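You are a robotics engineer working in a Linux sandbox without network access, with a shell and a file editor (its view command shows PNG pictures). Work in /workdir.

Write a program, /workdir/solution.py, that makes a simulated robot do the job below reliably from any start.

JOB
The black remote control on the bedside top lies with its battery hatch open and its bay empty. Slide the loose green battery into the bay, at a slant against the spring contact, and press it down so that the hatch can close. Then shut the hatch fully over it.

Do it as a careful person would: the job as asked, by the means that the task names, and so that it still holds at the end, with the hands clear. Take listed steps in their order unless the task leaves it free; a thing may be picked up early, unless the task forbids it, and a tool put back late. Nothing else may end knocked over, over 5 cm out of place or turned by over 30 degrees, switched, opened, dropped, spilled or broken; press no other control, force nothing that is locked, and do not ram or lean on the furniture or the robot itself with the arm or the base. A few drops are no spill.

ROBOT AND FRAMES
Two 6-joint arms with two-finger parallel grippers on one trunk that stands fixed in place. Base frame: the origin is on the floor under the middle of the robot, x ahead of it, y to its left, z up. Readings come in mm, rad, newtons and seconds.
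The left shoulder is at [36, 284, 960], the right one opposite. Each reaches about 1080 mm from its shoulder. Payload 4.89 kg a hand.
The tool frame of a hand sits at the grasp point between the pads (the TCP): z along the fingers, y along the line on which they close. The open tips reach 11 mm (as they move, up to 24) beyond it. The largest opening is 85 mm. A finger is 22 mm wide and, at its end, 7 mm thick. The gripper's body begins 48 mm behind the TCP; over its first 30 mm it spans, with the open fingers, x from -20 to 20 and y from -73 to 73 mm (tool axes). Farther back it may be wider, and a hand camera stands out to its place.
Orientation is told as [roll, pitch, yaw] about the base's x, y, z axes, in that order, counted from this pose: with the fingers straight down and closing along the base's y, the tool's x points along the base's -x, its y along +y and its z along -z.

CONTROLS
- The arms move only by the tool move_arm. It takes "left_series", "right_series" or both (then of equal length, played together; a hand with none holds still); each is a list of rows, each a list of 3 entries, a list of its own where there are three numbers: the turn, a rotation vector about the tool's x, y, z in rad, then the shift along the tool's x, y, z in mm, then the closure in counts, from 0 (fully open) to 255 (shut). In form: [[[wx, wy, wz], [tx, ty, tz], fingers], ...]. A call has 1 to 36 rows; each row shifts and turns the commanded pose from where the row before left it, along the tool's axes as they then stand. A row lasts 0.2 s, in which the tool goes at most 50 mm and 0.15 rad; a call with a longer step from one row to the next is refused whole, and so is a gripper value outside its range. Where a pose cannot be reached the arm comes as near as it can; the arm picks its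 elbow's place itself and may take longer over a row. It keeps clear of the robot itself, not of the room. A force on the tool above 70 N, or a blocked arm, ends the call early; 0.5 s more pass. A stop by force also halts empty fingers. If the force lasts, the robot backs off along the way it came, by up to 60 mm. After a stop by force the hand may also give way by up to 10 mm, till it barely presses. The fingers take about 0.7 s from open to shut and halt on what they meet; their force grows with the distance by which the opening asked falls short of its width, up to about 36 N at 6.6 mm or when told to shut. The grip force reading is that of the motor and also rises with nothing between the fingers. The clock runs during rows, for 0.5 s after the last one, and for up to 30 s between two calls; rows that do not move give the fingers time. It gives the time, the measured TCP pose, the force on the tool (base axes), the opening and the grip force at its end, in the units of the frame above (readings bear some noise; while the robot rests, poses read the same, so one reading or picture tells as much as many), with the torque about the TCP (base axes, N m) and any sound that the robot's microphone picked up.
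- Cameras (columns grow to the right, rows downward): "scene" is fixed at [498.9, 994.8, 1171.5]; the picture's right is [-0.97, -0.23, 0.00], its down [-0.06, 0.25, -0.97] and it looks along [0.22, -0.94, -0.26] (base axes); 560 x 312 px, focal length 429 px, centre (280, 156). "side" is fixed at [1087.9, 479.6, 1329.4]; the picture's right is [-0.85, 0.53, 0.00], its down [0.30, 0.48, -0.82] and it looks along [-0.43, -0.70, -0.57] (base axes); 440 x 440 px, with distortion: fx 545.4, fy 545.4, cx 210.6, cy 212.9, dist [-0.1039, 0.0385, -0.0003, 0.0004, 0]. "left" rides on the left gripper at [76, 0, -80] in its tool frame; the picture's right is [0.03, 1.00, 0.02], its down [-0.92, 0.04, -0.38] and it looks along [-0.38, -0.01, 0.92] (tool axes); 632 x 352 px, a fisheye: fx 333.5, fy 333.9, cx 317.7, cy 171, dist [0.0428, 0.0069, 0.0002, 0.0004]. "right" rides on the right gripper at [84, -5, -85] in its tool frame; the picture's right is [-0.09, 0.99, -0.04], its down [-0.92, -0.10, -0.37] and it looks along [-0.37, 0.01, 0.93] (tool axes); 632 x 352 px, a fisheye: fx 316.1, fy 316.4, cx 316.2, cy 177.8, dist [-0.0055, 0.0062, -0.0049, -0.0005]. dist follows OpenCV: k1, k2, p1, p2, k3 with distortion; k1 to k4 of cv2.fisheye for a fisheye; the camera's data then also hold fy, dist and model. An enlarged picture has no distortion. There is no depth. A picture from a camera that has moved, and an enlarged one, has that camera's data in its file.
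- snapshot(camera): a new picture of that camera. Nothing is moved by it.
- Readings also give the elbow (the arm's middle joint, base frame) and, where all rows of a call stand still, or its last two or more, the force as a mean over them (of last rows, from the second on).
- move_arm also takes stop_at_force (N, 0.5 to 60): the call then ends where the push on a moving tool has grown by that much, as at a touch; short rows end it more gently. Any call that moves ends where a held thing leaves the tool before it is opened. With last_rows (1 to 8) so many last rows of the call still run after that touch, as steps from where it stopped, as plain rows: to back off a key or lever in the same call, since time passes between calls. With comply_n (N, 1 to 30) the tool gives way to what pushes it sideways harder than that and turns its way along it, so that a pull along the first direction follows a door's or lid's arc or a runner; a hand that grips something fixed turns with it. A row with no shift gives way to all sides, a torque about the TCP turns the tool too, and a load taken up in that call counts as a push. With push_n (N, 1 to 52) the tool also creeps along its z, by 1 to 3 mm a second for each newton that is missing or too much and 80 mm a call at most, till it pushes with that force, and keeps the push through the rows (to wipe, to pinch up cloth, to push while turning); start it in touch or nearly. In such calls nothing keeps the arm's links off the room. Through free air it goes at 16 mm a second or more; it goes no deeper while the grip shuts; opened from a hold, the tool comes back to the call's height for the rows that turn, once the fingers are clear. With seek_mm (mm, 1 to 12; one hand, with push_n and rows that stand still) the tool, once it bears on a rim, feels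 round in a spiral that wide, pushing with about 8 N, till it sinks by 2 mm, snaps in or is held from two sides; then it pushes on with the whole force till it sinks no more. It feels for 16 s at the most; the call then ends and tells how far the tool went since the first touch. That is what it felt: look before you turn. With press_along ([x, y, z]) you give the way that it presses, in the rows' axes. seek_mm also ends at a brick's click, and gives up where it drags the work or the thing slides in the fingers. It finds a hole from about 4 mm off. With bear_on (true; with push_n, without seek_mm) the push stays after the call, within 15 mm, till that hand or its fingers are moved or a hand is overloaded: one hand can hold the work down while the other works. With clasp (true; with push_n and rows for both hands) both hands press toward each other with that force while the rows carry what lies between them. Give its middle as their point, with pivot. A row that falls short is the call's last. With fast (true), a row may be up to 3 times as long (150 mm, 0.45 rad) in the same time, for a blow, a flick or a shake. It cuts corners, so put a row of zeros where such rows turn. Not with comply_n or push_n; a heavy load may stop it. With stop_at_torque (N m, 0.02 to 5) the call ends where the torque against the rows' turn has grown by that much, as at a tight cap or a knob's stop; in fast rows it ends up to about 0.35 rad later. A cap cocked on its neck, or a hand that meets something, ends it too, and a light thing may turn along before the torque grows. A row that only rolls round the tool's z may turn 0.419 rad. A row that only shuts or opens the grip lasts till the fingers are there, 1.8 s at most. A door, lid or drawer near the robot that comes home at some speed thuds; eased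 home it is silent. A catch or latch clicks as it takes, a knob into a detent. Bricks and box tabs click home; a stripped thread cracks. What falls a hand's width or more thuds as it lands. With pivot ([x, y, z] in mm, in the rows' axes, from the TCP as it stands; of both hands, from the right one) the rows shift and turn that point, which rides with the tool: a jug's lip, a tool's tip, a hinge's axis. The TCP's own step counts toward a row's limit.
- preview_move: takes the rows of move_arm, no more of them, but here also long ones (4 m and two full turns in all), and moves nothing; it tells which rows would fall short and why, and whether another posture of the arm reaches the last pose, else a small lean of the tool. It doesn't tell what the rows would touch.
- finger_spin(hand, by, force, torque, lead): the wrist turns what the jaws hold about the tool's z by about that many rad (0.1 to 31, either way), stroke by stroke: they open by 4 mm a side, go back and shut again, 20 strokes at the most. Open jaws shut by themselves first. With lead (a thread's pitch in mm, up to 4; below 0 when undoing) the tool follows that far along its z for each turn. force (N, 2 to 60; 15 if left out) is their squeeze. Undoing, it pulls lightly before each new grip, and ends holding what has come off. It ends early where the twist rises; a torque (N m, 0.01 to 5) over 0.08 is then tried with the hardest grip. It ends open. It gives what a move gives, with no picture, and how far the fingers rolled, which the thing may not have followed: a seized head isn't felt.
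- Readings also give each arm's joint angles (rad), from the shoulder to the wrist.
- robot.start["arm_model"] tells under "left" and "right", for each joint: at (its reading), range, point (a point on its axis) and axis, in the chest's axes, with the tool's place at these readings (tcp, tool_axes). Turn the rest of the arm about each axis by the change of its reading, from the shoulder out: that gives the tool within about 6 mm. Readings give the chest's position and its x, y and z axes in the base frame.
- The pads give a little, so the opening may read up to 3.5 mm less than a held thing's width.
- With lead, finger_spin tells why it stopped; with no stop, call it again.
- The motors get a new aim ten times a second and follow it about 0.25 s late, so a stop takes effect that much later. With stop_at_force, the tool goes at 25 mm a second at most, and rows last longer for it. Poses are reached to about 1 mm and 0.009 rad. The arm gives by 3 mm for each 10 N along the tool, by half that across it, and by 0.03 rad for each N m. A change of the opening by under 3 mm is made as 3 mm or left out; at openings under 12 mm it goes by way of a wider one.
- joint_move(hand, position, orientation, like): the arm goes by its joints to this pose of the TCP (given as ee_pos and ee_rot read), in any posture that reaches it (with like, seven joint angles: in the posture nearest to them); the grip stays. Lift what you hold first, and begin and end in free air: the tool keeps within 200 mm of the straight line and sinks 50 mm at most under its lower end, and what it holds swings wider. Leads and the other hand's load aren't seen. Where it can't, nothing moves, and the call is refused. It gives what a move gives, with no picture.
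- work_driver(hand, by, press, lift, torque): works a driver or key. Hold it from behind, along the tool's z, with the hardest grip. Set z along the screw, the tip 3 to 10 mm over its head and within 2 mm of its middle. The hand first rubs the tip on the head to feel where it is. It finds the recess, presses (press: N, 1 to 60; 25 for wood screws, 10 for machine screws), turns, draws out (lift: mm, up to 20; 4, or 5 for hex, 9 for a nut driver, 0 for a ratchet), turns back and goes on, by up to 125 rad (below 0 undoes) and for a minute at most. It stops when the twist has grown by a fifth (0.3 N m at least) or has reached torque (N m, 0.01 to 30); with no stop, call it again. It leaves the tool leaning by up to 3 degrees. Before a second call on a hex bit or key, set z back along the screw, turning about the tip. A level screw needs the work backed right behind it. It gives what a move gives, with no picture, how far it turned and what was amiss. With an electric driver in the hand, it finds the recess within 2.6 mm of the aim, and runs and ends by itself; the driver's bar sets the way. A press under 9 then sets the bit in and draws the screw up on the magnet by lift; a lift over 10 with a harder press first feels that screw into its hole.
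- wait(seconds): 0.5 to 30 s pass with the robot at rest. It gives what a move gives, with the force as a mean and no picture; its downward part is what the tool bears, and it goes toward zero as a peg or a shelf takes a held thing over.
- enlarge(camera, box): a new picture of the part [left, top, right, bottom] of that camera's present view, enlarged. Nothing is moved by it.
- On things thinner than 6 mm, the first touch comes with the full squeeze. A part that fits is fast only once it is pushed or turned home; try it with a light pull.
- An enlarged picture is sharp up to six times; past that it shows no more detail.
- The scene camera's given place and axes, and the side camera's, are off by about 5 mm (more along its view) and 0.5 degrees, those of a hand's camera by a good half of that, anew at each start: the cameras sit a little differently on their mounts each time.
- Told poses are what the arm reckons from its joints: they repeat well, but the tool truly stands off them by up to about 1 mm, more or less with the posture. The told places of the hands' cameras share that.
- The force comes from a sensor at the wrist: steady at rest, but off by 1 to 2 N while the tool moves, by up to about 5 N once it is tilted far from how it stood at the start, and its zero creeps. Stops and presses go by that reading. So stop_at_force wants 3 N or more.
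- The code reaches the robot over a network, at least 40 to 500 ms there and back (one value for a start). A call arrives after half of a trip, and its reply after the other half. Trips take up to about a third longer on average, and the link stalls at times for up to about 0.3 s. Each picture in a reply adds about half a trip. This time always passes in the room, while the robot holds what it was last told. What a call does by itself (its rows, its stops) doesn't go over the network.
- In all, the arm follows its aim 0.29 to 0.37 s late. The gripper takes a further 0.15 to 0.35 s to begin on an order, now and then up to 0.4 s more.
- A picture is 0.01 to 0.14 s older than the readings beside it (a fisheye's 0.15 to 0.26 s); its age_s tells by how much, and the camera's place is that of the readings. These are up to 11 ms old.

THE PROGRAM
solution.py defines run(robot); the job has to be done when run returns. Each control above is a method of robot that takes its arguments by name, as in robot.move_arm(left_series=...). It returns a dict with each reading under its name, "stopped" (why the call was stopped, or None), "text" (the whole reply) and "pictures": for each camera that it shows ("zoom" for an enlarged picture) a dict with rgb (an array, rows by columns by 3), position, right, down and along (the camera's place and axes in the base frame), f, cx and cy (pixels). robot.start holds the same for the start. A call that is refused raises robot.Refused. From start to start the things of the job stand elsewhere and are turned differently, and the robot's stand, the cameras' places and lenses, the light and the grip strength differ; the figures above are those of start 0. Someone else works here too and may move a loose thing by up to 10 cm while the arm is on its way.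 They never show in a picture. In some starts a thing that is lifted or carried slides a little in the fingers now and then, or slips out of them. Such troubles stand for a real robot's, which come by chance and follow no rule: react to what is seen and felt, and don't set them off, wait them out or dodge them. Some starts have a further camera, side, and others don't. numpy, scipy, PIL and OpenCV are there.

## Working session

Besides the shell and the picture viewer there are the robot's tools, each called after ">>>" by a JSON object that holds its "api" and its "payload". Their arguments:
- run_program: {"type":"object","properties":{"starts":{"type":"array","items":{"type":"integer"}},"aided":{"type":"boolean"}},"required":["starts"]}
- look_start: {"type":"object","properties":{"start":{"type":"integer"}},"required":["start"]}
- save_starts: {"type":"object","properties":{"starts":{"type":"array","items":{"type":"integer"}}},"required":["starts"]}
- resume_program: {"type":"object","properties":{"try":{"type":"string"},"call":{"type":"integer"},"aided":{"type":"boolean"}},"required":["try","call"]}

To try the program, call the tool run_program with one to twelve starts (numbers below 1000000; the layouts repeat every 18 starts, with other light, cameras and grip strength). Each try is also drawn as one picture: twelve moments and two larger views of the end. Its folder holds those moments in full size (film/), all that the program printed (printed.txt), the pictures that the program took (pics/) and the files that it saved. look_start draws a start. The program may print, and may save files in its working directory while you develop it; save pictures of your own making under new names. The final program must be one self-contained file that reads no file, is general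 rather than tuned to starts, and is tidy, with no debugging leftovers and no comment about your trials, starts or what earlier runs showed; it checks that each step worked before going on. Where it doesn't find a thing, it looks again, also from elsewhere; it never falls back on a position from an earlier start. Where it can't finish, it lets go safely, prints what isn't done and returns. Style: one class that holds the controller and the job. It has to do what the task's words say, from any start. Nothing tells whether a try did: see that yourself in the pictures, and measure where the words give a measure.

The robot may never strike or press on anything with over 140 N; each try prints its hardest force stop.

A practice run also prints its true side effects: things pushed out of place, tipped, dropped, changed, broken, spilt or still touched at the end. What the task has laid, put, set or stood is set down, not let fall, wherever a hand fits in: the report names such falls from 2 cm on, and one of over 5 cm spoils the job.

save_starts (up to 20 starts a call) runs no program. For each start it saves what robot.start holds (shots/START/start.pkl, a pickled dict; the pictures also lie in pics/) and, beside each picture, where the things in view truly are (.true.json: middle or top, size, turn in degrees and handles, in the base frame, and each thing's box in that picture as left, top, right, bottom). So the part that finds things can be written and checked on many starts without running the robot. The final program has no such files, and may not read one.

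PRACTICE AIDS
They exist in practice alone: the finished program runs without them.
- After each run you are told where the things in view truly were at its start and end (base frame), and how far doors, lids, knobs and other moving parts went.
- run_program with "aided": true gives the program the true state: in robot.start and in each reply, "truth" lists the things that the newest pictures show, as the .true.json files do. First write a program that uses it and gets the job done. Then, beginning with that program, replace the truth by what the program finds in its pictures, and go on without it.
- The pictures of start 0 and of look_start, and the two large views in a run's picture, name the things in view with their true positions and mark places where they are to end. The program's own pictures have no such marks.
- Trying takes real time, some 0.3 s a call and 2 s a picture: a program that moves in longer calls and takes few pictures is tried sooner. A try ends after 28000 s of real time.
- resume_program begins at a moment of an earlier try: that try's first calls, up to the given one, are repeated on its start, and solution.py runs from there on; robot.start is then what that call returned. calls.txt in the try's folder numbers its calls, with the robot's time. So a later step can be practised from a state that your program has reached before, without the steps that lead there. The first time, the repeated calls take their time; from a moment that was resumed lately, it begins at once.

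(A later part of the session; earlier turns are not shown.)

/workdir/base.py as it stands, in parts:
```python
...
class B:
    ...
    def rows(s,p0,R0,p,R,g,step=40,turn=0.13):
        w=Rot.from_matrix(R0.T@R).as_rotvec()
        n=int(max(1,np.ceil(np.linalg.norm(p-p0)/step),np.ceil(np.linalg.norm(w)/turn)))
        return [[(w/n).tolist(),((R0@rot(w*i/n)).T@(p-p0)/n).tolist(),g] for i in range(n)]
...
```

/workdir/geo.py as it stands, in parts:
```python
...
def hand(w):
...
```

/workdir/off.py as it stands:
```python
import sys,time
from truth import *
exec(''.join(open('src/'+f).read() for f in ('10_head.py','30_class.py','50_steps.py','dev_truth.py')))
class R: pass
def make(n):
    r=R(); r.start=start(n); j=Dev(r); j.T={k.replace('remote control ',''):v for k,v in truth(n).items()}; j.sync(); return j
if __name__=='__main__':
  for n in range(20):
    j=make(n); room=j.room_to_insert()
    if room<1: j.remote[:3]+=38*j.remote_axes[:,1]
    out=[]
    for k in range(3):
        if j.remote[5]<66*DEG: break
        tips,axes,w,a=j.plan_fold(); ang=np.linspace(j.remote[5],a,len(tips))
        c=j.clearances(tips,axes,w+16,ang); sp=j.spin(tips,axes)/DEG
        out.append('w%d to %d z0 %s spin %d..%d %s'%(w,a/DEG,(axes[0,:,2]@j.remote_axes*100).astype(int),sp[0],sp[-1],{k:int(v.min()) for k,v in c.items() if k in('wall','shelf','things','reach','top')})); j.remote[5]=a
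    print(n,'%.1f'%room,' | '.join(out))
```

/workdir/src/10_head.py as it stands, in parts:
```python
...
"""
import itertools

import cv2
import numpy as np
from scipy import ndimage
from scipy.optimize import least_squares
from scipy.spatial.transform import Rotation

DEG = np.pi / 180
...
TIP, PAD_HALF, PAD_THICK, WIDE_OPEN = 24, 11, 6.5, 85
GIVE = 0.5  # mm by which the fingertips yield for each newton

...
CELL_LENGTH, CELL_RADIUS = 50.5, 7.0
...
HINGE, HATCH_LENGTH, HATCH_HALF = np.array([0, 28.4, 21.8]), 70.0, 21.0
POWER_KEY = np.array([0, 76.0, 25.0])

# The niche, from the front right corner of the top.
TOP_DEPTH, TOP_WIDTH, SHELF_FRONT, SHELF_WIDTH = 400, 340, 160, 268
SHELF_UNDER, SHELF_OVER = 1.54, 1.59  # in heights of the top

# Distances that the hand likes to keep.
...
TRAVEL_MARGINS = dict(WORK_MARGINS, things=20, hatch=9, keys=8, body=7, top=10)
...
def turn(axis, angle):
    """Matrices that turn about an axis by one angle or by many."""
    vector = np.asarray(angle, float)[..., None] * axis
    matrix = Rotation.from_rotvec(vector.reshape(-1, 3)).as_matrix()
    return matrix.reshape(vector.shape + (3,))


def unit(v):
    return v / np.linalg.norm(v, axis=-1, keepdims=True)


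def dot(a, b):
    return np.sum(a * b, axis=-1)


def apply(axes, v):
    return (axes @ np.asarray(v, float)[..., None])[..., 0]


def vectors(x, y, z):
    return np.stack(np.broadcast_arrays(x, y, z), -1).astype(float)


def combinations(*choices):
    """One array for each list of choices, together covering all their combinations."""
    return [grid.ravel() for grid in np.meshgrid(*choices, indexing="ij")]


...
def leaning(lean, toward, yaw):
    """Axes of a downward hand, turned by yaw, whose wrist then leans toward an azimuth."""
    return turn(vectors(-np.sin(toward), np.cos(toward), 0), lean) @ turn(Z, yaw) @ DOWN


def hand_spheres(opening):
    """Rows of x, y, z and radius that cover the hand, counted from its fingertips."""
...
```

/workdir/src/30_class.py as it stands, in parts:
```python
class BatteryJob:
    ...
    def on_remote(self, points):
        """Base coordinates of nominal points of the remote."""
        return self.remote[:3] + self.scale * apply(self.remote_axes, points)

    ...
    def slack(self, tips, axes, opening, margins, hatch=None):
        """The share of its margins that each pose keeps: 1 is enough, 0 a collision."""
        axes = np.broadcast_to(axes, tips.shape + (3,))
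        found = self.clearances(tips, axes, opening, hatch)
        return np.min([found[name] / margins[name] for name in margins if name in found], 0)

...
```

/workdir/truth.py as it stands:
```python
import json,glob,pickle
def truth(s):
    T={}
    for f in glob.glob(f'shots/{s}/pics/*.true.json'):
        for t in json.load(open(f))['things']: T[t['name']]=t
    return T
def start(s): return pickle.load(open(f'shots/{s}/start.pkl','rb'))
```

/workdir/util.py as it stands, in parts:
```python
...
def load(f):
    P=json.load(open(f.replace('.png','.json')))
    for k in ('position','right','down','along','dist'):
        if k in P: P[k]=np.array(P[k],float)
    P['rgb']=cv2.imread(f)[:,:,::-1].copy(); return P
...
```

View /workdir/pics/m.png

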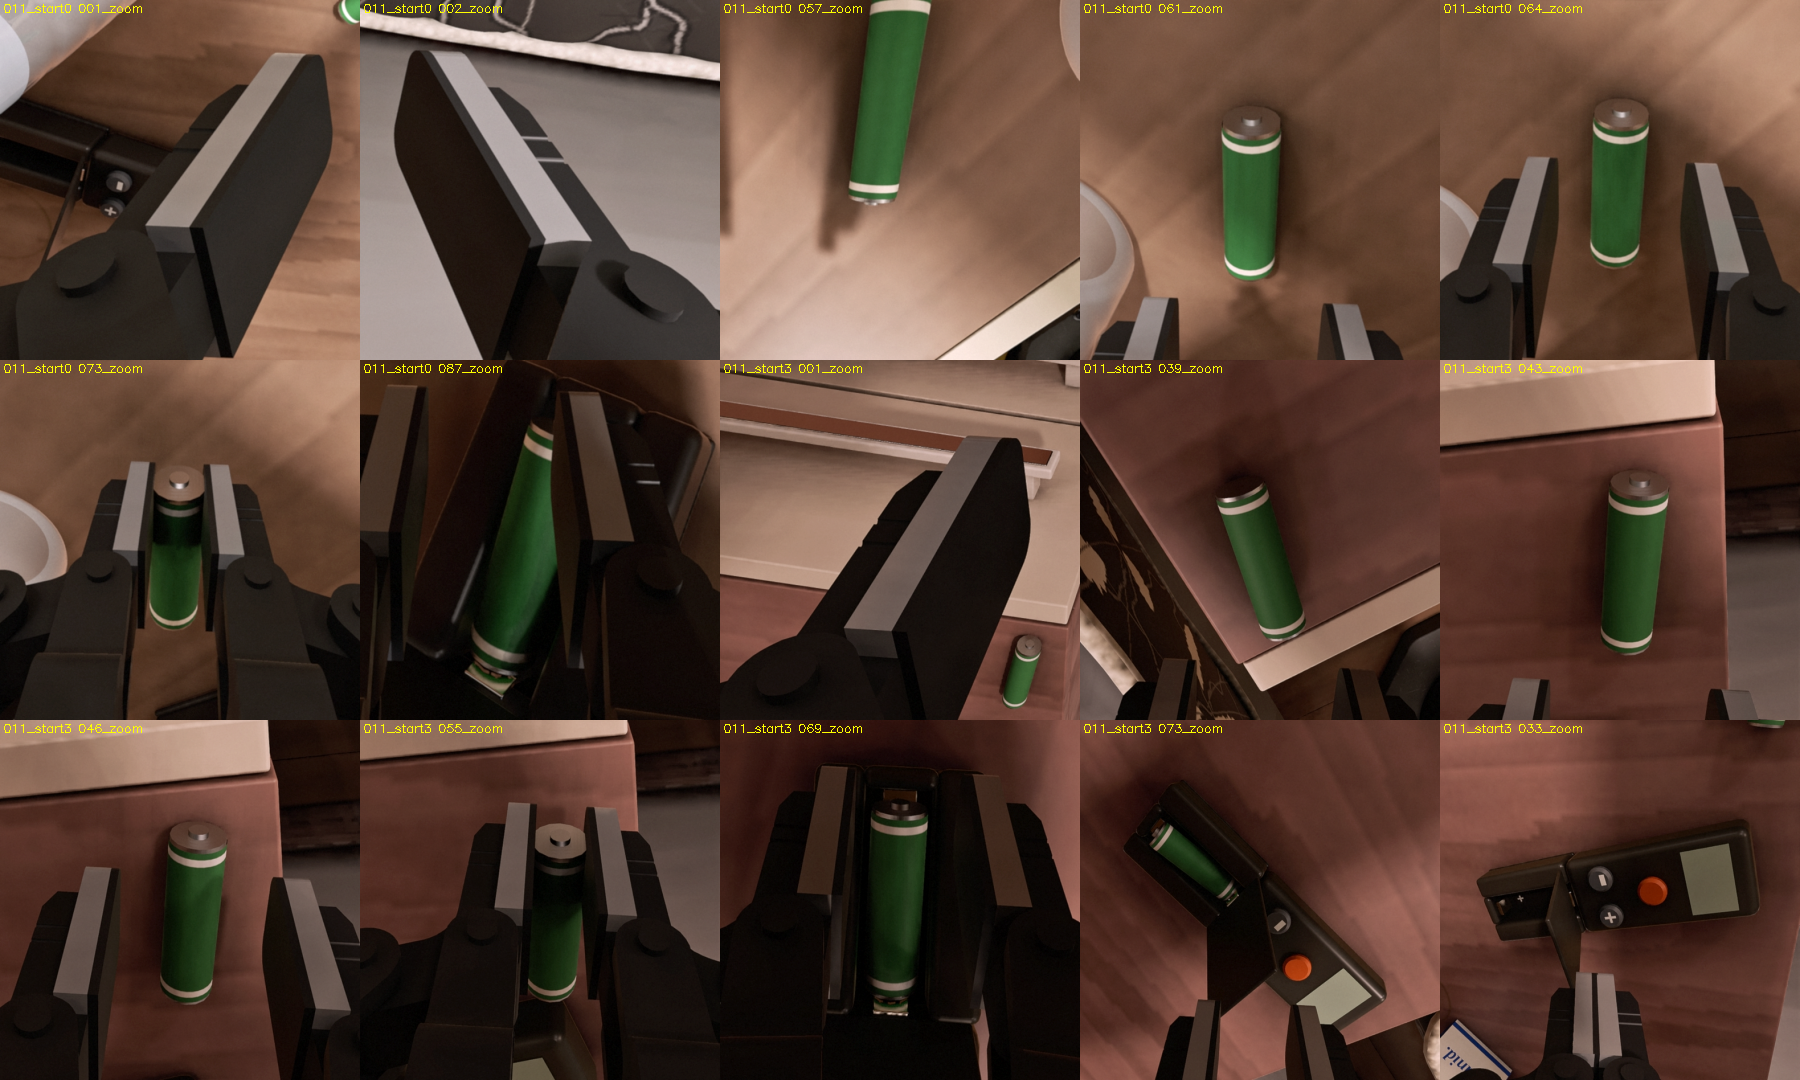

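```bash
cd /workdir && cat > src/20_camera.py <<'EOF'
def make_view(picture, mount, tip, axes, opening):
    """A picture of the hand camera with its corrected place, and the tones that are searched."""
    colours = np.asarray(picture["rgb"], np.float32)
    red, green, blue = cv2.split(cv2.GaussianBlur(colours, (0, 0), 0.8))
    return SimpleNamespace(
        eye=picture["position"] + axes @ mount[:3], tip=tip, hand=axes, opening=opening,
        axes=turn(axes @ mount[3:], 1) @ np.array(
            [picture["right"], picture["down"], picture["along"]]).T,
        focal=np.array([picture["f"], picture.get("fy", picture["f"])]),
        centre=np.array([picture["cx"], picture["cy"]]) - 0.5,
        bend=picture["dist"] if picture.get("model") == "fisheye" else None,
        bright=np.log(green + blue + 20), black=-np.log(np.maximum(red - green, 0) + 10),
        red=red - blue, green=np.log((green + 8) / (red + 8)), blue=np.log((blue + 8) / (green + 8)))


def project(view, points):
    local = (points - view.eye) @ view.axes
    plane, depth = local[..., :2], np.maximum(local[..., 2:], 1e-3)
    if view.bend is None:
        return view.centre + view.focal * plane / depth
    radius = np.linalg.norm(plane, axis=-1, keepdims=True) + 1e-9
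    angle = np.arctan2(radius, depth)
    angle *= np.polyval([*view.bend[::-1], 1], angle ** 2)
    return view.centre + view.focal * plane * angle / radius


def sample(view, image, points):
    """The values of an image where these points show; NaN outside of it."""
    pixels = np.moveaxis(project(view, points)[..., ::-1], -1, 0)
    return ndimage.map_coordinates(image, pixels, order=1, cval=np.nan)


def behind_hand(view, points):
    spheres = hand_spheres(view.opening)
    centres = view.tip + spheres[:, :3] @ view.hand.T - view.eye
    grazing = np.sqrt(np.maximum(dot(centres, centres) - (spheres[:, 3] + 3) ** 2, 0))
    return (unit(points - view.eye) @ centres.T > grazing)[..., grazing > 60].any(-1)


def behind_box(eye, points, low, high):
    """Whether the sight line to each point meets a box before it, and whether it does at all."""
    crossings = (np.array([low, high])[:, None] - eye) / (points - eye + 1e-9)
    enter, leave = crossings.min(0).max(-1), crossings.max(0).min(-1)
    return (enter < leave) & (enter < 1), enter < leave


def box_outline(eye, low, high, rounding=0.0, counts=(8, 8, 0)):
    """Points on a box's edges, their outward normals across the sight, and which are outline."""
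    middle, half = np.add(low, high) / 2, np.subtract(high, low) / 2 - rounding
    spots, along = [], []
    for axis, count in enumerate(counts):
        edges = combinations(np.linspace(-1, 1, count + 2)[1:-1], [-1, 1], [-1, 1])
        spots.append(np.roll(vectors(*edges), axis, 1))
        along += [np.eye(3)[axis]] * 4 * count
    spots, along = np.vstack(spots), np.array(along)
    points, faces = middle + half * spots, spots * (1 - along)
    normals = unit(np.cross(along, points - eye))
    normals *= np.sign(dot(normals, faces))[:, None]
    return points + rounding * normals, normals, (normals * faces >= 0).all(1)


def placed(origin, axes, parts):
    """Outlines in base coordinates, from those in a thing's own frame."""
    return [(image, origin + points @ axes.T, normals @ axes.T, seen)
            for image, points, normals, seen in parts]


def pad_outline(values, view):
    """The light sides of the finger pads, as a camera with this error of mounting sees them."""
    axes = view.hand @ turn(values[3:], -1)
    eye = (view.eye - view.tip) @ view.hand + values[:3]
    end = -PAD_RETREAT * view.opening / WIDE_OPEN
    parts = []
    for side in (-1, 1):
        near, far = np.sort(side * (view.opening / 2 + PAD_SIDE))
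        parts.append((view.bright, *box_outline(eye, [PAD_HALF, near, end - PAD_LENGTH],
                                                [PAD_HALF, far, end], 0, (0, 6, 12))))
    return placed(view.eye - axes @ eye, axes, parts)


def remote_outline(values, view):
    """The display, the body and the hatch of a remote, as far as they show."""
    axes, swing = values[4] * turn(Z, values[3]), turn(X, -values[5])
    eye = (view.eye - values[:3]) @ axes / values[4] ** 2
    hatch_eye = (eye - HINGE) @ swing
    display = box_outline(eye, *DISPLAY, 0, (12, 12, 0))
    body = box_outline(eye, *BODY, ROUNDING, (8, 24, 2))
    points, normals, seen = box_outline(hatch_eye, *HATCH, 0, (10, 12, 0))
    points, normals = HINGE + points @ swing.T, normals @ swing.T
    seen &= ~behind_box(eye, points + normals, *BODY)[1]
    display[2][:] &= ~behind_box(hatch_eye, (display[0] - HINGE) @ swing, *HATCH)[0]
    body[2][:] &= ~behind_box(hatch_eye, (body[0] + body[1] - HINGE) @ swing, *HATCH)[1]
    parts = placed(values[:3], axes, [(view.bright, *display), (view.black, *body),
                                      (view.black, points, normals, seen)])
    return [(*part[:3], part[3] & ~behind_hand(view, part[1])) for part in parts]


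def battery_outline(values, view):
    """The sides of a battery's green sleeve, and its borders with the two white bands."""
    axes = values[5] * turn(Z, values[3]) @ turn(X, values[4])
    eye = (view.eye - values[:3]) @ axes / values[5] ** 2
    facing = unit(eye * [1, 0, 1])
    graze = np.arccos(CELL_RADIUS / np.hypot(eye[0], eye[2]))
    angle, y = combinations([-graze, graze], np.linspace(-0.9, 0.9, 12) * SLEEVE_HALF)
    normals = apply(turn(Y, angle), facing)
    parts = [(view.green, CELL_RADIUS * normals + np.outer(y, Y), normals, np.ones(24, bool))]
    for side in (-1, 1):
        radial = apply(turn(Y, np.linspace(-55, 55, 10) * DEG), facing)
        points = CELL_RADIUS * radial + side * SLEEVE_HALF * Y
        normals = unit(np.cross(np.cross(radial, Y), points - eye))
        parts.append((view.green, points, normals * side * np.sign(normals[:, 1:2]),
                      np.ones(10, bool)))
    return placed(values[:3], axes, parts)


def contrast(outline, values, views, width):
    """How plainly each part of an outline stands out from what is next to it, up to 1."""
    steps = []
    for view in views:
        steps.append([])
        for image, points, normals, seen in outline(values, view):
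            inner, outer = sample(view, image, points + np.multiply.outer([-width, width], normals))
            step = np.clip((inner - outer)[seen] / 0.5, -1, 1)
            steps[-1].append([np.nansum(step), np.isfinite(step).sum() + 2])
    total, count = np.sum(steps, 0).T
    return total / count


def fit(outline, guess, spread, views, reaches):
    """Move an outline onto the edges in the views, which are sought within narrowing reaches.

    Returns the values, and for each part the share of its points that lie on an edge.
    """
    values, spread = np.array(guess, float), np.array(spread, float)

    def places(trial):
        return np.vstack([part[1] for view in views for part in outline(trial, view)])

    for reach in reaches:
        found = []
        for view in views:
            for index, (image, points, normals, seen) in enumerate(outline(values, view)):
                pixel = np.linalg.norm(points.mean(0) - view.eye) / view.focal[0]
                offsets = np.linspace(-1, 1, 41) * (reach + 3 * pixel)
                tones = sample(view, image, points[:, None] + offsets[:, None] * normals[:, None])
                drop = -6 * ndimage.gaussian_filter1d(tones, 2, order=1, mode="nearest")
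                drop = np.nan_to_num(drop * (1 - 0.4 * np.linspace(-1, 1, 41) ** 2))
                seen = seen & np.isfinite(tones).all(1)
                found.append(np.c_[normals, offsets[drop.argmax(1)], seen,
                                   seen & (drop.max(1) > 0.12), np.tile([pixel, index], (len(seen), 1))])
        found = np.vstack(found)
        normals, (offset, seen, sharp, pixel, part) = found[:, :3], found[:, 3:].T
        now = places(values)
        slopes = np.array([dot(places(values + 1e-4 * step) - now, normals) / 1e-4
                           for step in np.diag(spread)]).T
        slopes[sharp == 0] = 0
        tolerance = 0.1 + 0.5 * pixel + 0.12 * reach
        change = np.zeros(len(values))
        for ease in (8, 4, 2, 1, 1):
            weight = sharp / ((ease * tolerance) ** 2 + (offset - slopes @ change) ** 2)
            change = np.linalg.solve(slopes.T * weight @ slopes + 4 * np.eye(len(values)),
                                     slopes.T * weight @ offset - 4 * (values - guess) / spread)
        values += change * spread
    good = sharp * (np.abs(offset - slopes @ change) < 0.5 + pixel)
    return values, np.bincount(part.astype(int), good) / (np.bincount(part.astype(int), seen) + 2)


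EOF
python - <<'EOF'
s=open('src/10_head.py').read()
s=s.replace("import itertools\n","import itertools\nfrom types import SimpleNamespace\n").replace("from scipy.optimize import least_squares\n","")
s=s.replace('''GIVE = 0.5''','''PAD_LENGTH, PAD_SIDE, PAD_RETREAT = 37.5, np.array([1.2, 7.5]), 13.0
GIVE = 0.5''')
s=s.replace('''POWER_KEY = np.array([0, 76.0, 25.0])
''','''POWER_KEY = np.array([0, 76.0, 25.0])
SLEEVE_HALF = 20.0
BODY, ROUNDING = np.array([[-23.0, -35.0, 0], [23.0, 123.6, 20.7]]), 3.0
HATCH = np.array([[-21.0, -70.0, -1.0], [21.0, 0, 1.0]])
DISPLAY = np.array([[-16.0, 92.0, 21.0], [16.0, 116.0, 21.0]])
''')
open('src/10_head.py','w').write(s)
EOF
cat > vis.py <<'EOF'
import sys,time,pickle
from truth import *
exec(''.join(open('src/'+f).read() for f in ('10_head.py','20_camera.py')))
np.set_printoptions(precision=2,suppress=True,linewidth=170)
def mv(P,mount=np.zeros(6)):
    v=make_view(P,mount,P['tip'],P['axes'],P['opening']); v.rgb=P['rgb']; return v
def draw(view,parts,k=1,g=.7):
    im=cv2.resize((255*(view.rgb[:,:,::-1]/255.)**g).astype(np.uint8),None,fx=k,fy=k)
    for _,p,n,s in parts:
        for u in project(view,p[s]): cv2.circle(im,tuple(int(x) for x in ((u+.5)*k-.5)*16),20,(255,255,0),-1,cv2.LINE_AA,4)
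    return im
def sheet(ims,cols,w,out='pics/m.png'):
    ims=[cv2.resize(i,(w,int(w*i.shape[0]/i.shape[1])),interpolation=cv2.INTER_AREA) for i in ims]; rows=[]
    for i in range(0,len(ims),cols):
        r=ims[i:i+cols]; h=max(x.shape[0] for x in r)
        rows.append(np.hstack([np.pad(x,((0,h-x.shape[0]),(0,0),(0,0))) for x in r]+[np.zeros((h,w,3),np.uint8)]*(cols-len(r))))
    cv2.imwrite(out,np.vstack(rows))
def true_remote(T):
    b=T['battery bay']; h=T['battery hatch']; d=T['narrow wardrobe door']; pv=np.array(d['pivot']); v=d['centre']-pv; sc=np.hypot(*v[:2])/200
    yaw=(b['yaw']*DEG+np.arctan2(-h['axis'][1],-h['axis'][0]))/2
    return np.r_[b['top'][:2],b['top'][2]-3*sc,yaw,sc,h['now']*DEG]
U=np.array([1,1,1,1/DEG,100,1/DEG])
EOF
cat > t3.py <<'EOF'
from vis import *
ims=[]
for r in ('011_start0','011_start3'):
    S=pickle.load(open(f'runs/{r}/shots.pkl','rb'))
    V=[mv(P) for P in S if P['tag']=='pad']; SP=[3,3,3,.005,.005,.005]
    m,q=fit(pad_outline,np.zeros(6),SP,V,(6,4,2,1)); print(m[:3],m[3:]/DEG,q)
    ims+=[draw(v,pad_outline(m,v)) for v in V]
    V2=[mv(P) for P in S if P['tag'] in('remote_z','seated_z')]
    m2,q=fit(pad_outline,np.zeros(6),SP,V2,(6,4,2,1)); print(m2[:3],m2[3:]/DEG,q,V2[0].opening)
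    PP=[P for P in S if P['tag']=='remote_z'][:2]; V=[mv(P,m) for P in PP]; t=true_remote(PP[0]['truth'])
    t0=time.time(); x,q=fit(remote_outline,t+[3,3,3,.03,.02,.05],[10,10,10,.2,.05,.3],V,(6,4,2,1,1)); print(time.time()-t0,t*U,(x-t)*U,q)
    ims+=[draw(v,remote_outline(x,v)+pad_outline(np.zeros(6),v)) for v in V]
sheet(ims,4,480)
EOF
python t3.py
```

```text
[ 0.07 -0.67 -1.03] [ 0.01  0.02 -0.01] [0.68 0.84]
[ 3.34 -1.03 -4.63] [ 0.   -0.02  0.  ] [0.52 0.29] 0.0
0.09814572334289551 [ 927.   -158.    713.81  -21.85  106.42  110.  ] [-0.33  2.95  0.13 -0.51 -2.96 -1.58] [0.4  0.69 0.53]
[ 1.22  0.01 -0.55] [-0.03 -0.03 -0.02] [0.45 0.5 ]
[ 6.69 -0.41 -4.72] [ 0.    0.04 -0.03] [0.54 0.54] 0.0
0.0995016098022461 [941.    -6.   698.11   6.96  96.33 110.  ] [ 0.13  1.85  0.86 -0.38 -1.72 -0.73] [0.24 0.93 0.7 ]
```

View /workdir/pics/m.png

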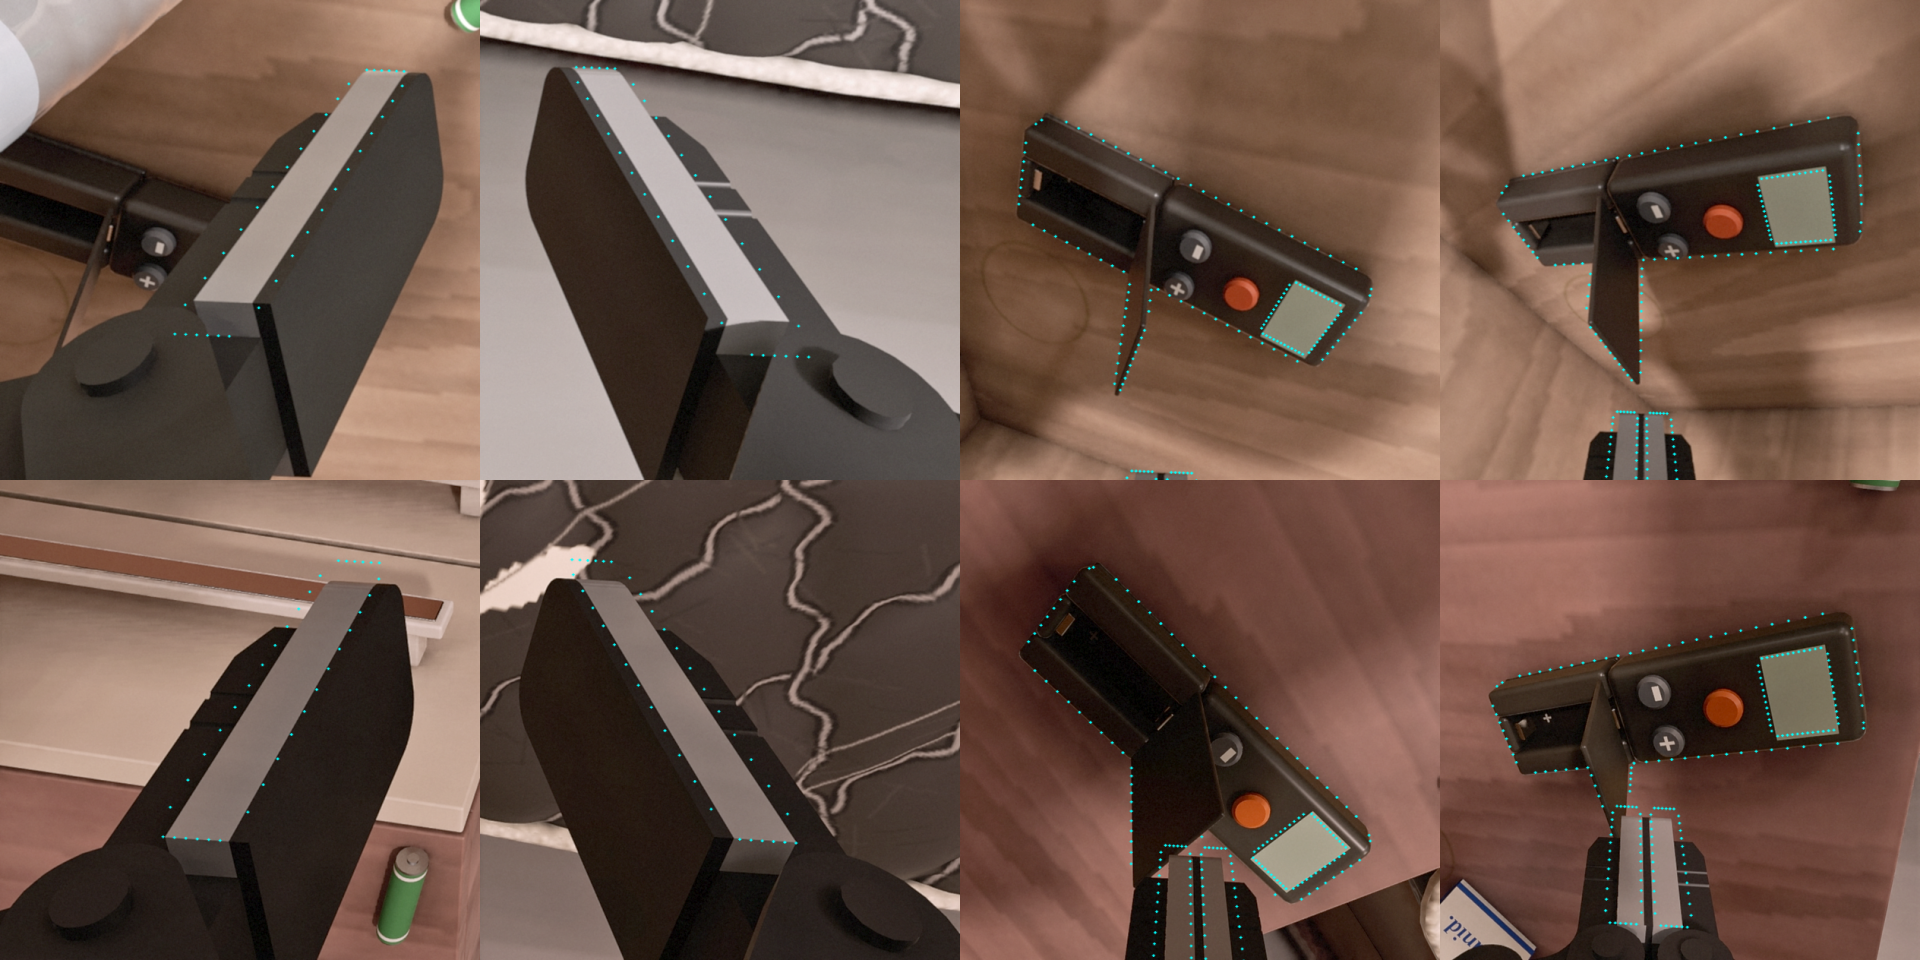

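```bash
cd /workdir && sed -i "s/('10_head.py','30_class.py'/('10_head.py','20_camera.py','30_class.py'/" off.py && cat > t2.py <<'EOF'
from off import *
for n in range(20):
    j=make(n); P=j.robot.start['pictures']['left']; v=make_view(P,np.zeros(6),j.tip,j.axes,0)
    e=(v.eye-j.tip)@j.axes; A=j.axes.T@v.axes; o=''
    for sh,lean,tow,yaw in (((-40,0,20),25,165,-15),((-70,90,45),28,150,-25)):
        ax=leaning(lean*DEG,tow*DEG,yaw*DEG); tip=j.tip+sh; v.eye=tip+ax@e; v.axes=ax@A; v.tip=tip; v.hand=ax
        pts=np.array([j.on_remote(POWER_KEY),j.niche[0],j.niche[0]+j.niche[1]@[0,340*j.scale,0]])
        o+=' | '+' '.join('%3d,%3d%s'%(*u,'H' if h else ' ') for u,h in zip(project(v,pts),behind_hand(v,pts)))+' %.1f'%j.slack(tip,ax,0,TRAVEL_MARGINS)
    print(n,((j.tip-j.niche[0])@j.niche[1]).astype(int),((j.reading['right_ee_pos']-j.niche[0])@j.niche[1]).astype(int),o)
EOF
python t2.py
```

```text
0 [-84 419 236] [-201  -80  298]  | 219,231   69,139  293,111  13.4 | 239,229  106,165  274,126  18.2
1 [-148  491  209] [-178    0  270]  | 233,242   75,228  238,170  18.5 | 245,234  114,231  235,175  20.1
2 [-243  306  241] [-219 -180  334]  | 290,248H 191,222  379,160  20.8 | 302,236H 212,219  365,154  22.5
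3 [-296  415  209] [-201  -26  290]  | 273,249  133,208  295,205  18.5 | 291,239H 169,210  300,199  20.2
4 [-139  338  225] [-148 -103  294]  | 302,242  179,185  387,151  19.3 | 312,235  202,194  364,152  21.3
5 [-84 332 251] [-213 -123  314]  | 239,170  139,142  326, 98  19.1 | 244,175  161,159  302,108  23.1
6 [-254  371  244] [-99 -80 264]  | 289,280H 175,221  346,206  19.9 | 310,270H 204,226  343,202  22.6
7 [-147  463  225] [-164  -35  311]  | 182,215   67,189  219,157  19.6 | 201,214  107,199  220,164  21.3
8 [-185  464  299] [-158 -109  320]  | 265,217  136,174  290,157  24.9 | 280,215  167,187  289,162  26.6
9 [ 65 416 208] [-139   -3  319]  | 185,146   15,102  207,  8  16.4 | 191,163   56,139  180, 58  20.1
10 [-130  551  252] [-267  -16  267]  | 203,224   55,186  211,150  21.6 | 225,224  101,202  219,163  23.2
11 [-102  383  227] [-138 -112  237]  | 236,202  120,145  307,108  19.8 | 253,200  151,161  290,119  21.4
12 [-144  406  234] [-181   -2  297]  | 264,223  120,184  293,159  17.2 | 272,220  151,197  283,164  21.9
13 [-212  368  302] [-272  -79  324]  | 332,184  192,152  381,119  19.8 | 341,178  219,160  372,118  26.4
14 [-126  408  239] [-148  -88  340]  | 260,190  104,157  283,125  20.7 | 264,189  135,170  270,132  22.3
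15 [-144  433  304] [-209 -139  287]  | 200,218   97,172  251,135  25.3 | 220,218  129,187  248,145  26.9
16 [-184  377  239] [-132 -136  314]  | 293,233H 166,192  330,172  20.6 | 301,227H 191,200  320,172  22.3
17 [-171  420  264] [-165  -27  289]  | 271,245  161,208  321,166  19.7 | 288,240  191,216  315,170  24.1
18 [-221  361  234] [-231  -51  273]  | 266,245  133,189  334,158  16.2 | 285,233H 163,194  325,155  20.6
19 [ 21 503 248] [-187  -21  268]  | 205,171   45,161  202, 65  21.3 | 216,180   90,183  194, 99  22.9
```

```bash
cd /workdir && sed -i "s/(((-40,0,20),25,165,-15),((-70,90,45),28,150,-25))/(((0,0,70),34,165,-12),((20,100,70),36,145,-25),((-70,50,100),36,160,-5))/" t2.py && sed -i "s/print(n,.*/print(n,o)/" t2.py && python t2.py
```

```text
0  | 212,149   64, 54  292, 20  13.5 | 226,156   92, 90  253, 33  17.7 | 214,137   96, 39  293, 44  17.6
1  | 214,163   57,150  222, 84  21.8 | 223,165   94,163  207, 96  21.6 | 208,155   72,122  222, 92  23.7
2  | 271,175  173,143  366, 85  22.0 | 286,172  191,150  350, 78  23.9 | 258,170  176,131  348,108  25.4
3  | 265,175  125,130  289,126  20.0 | 283,175  158,143  290,128  21.6 | 254,163  137,107  280,126  23.4
4  | 297,169  174,106  387, 72  19.4 | 304,170  190,124  353, 68  22.7 | 289,163  190, 94  372, 96  22.9
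5  | 232, 94  133, 66  324, 21  18.5 | 227,104  145, 90  285, 25  20.4 | 236, 95  154, 58  320, 48  23.3
6  | 281,207  169,143  341,128  19.1 | 304,207  194,156  334,127  22.1 | 271,195  180,125  330,136  23.7
7  | 169,138   54,112  208, 75  21.7 | 182,147   89,132  197, 89  22.7 | 174,126   76, 88  214, 80  24.8
8  | 261,146  133,103  288, 83  27.7 | 273,151  161,124  280, 91  28.0 | 261,141  153, 86  291, 91  30.1
9  | 177, 53    7, 16  206,-89  14.5 | 163, 77   36, 64  144,-40  17.8 | 193, 58   49,  0  229,-50  20.8
10  | 190,144   43,108  201, 64  24.8 | 208,154   87,134  196, 84  24.7 | 196,131   69, 80  214, 67  26.7
11  | 227,122  112, 63  303, 21  21.8 | 238,130  135, 89  269, 33  22.9 | 229,112  136, 47  302, 41  25.0
12  | 261,143  117,105  292, 75  17.4 | 262,147  141,127  270, 82  23.3 | 256,141  137, 89  289, 89  20.8
13  | 329,104  189, 71  381, 39  20.0 | 337,105  211, 87  368, 35  27.6 | 320,106  202, 59  372, 58  23.4
14  | 258,108  101, 75  285, 39  23.0 | 255,113  126, 98  258, 46  23.8 | 254,109  122, 59  282, 56  25.8
15  | 189,143   88, 94  245, 56  25.6 | 207,151  116,118  232, 67  28.4 | 193,133  110, 78  251, 68  30.4
16  | 291,160  165,118  331, 96  23.6 | 297,162  185,134  313, 96  23.7 | 282,157  178,104  321,109  25.8
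17  | 257,177  148,137  310, 93  19.8 | 273,180  175,154  296, 99  25.5 | 255,168  164,120  309,106  23.3
18  | 251,173  118,110  324, 80  15.5 | 271,172  144,125  309, 80  18.5 | 241,162  133, 92  312, 94  20.1
19  | 191, 85   30, 82  192,-25  21.6 | 189,103   70,114  160, 12  22.9 | 203, 84   61, 57  215, -4  26.4
```

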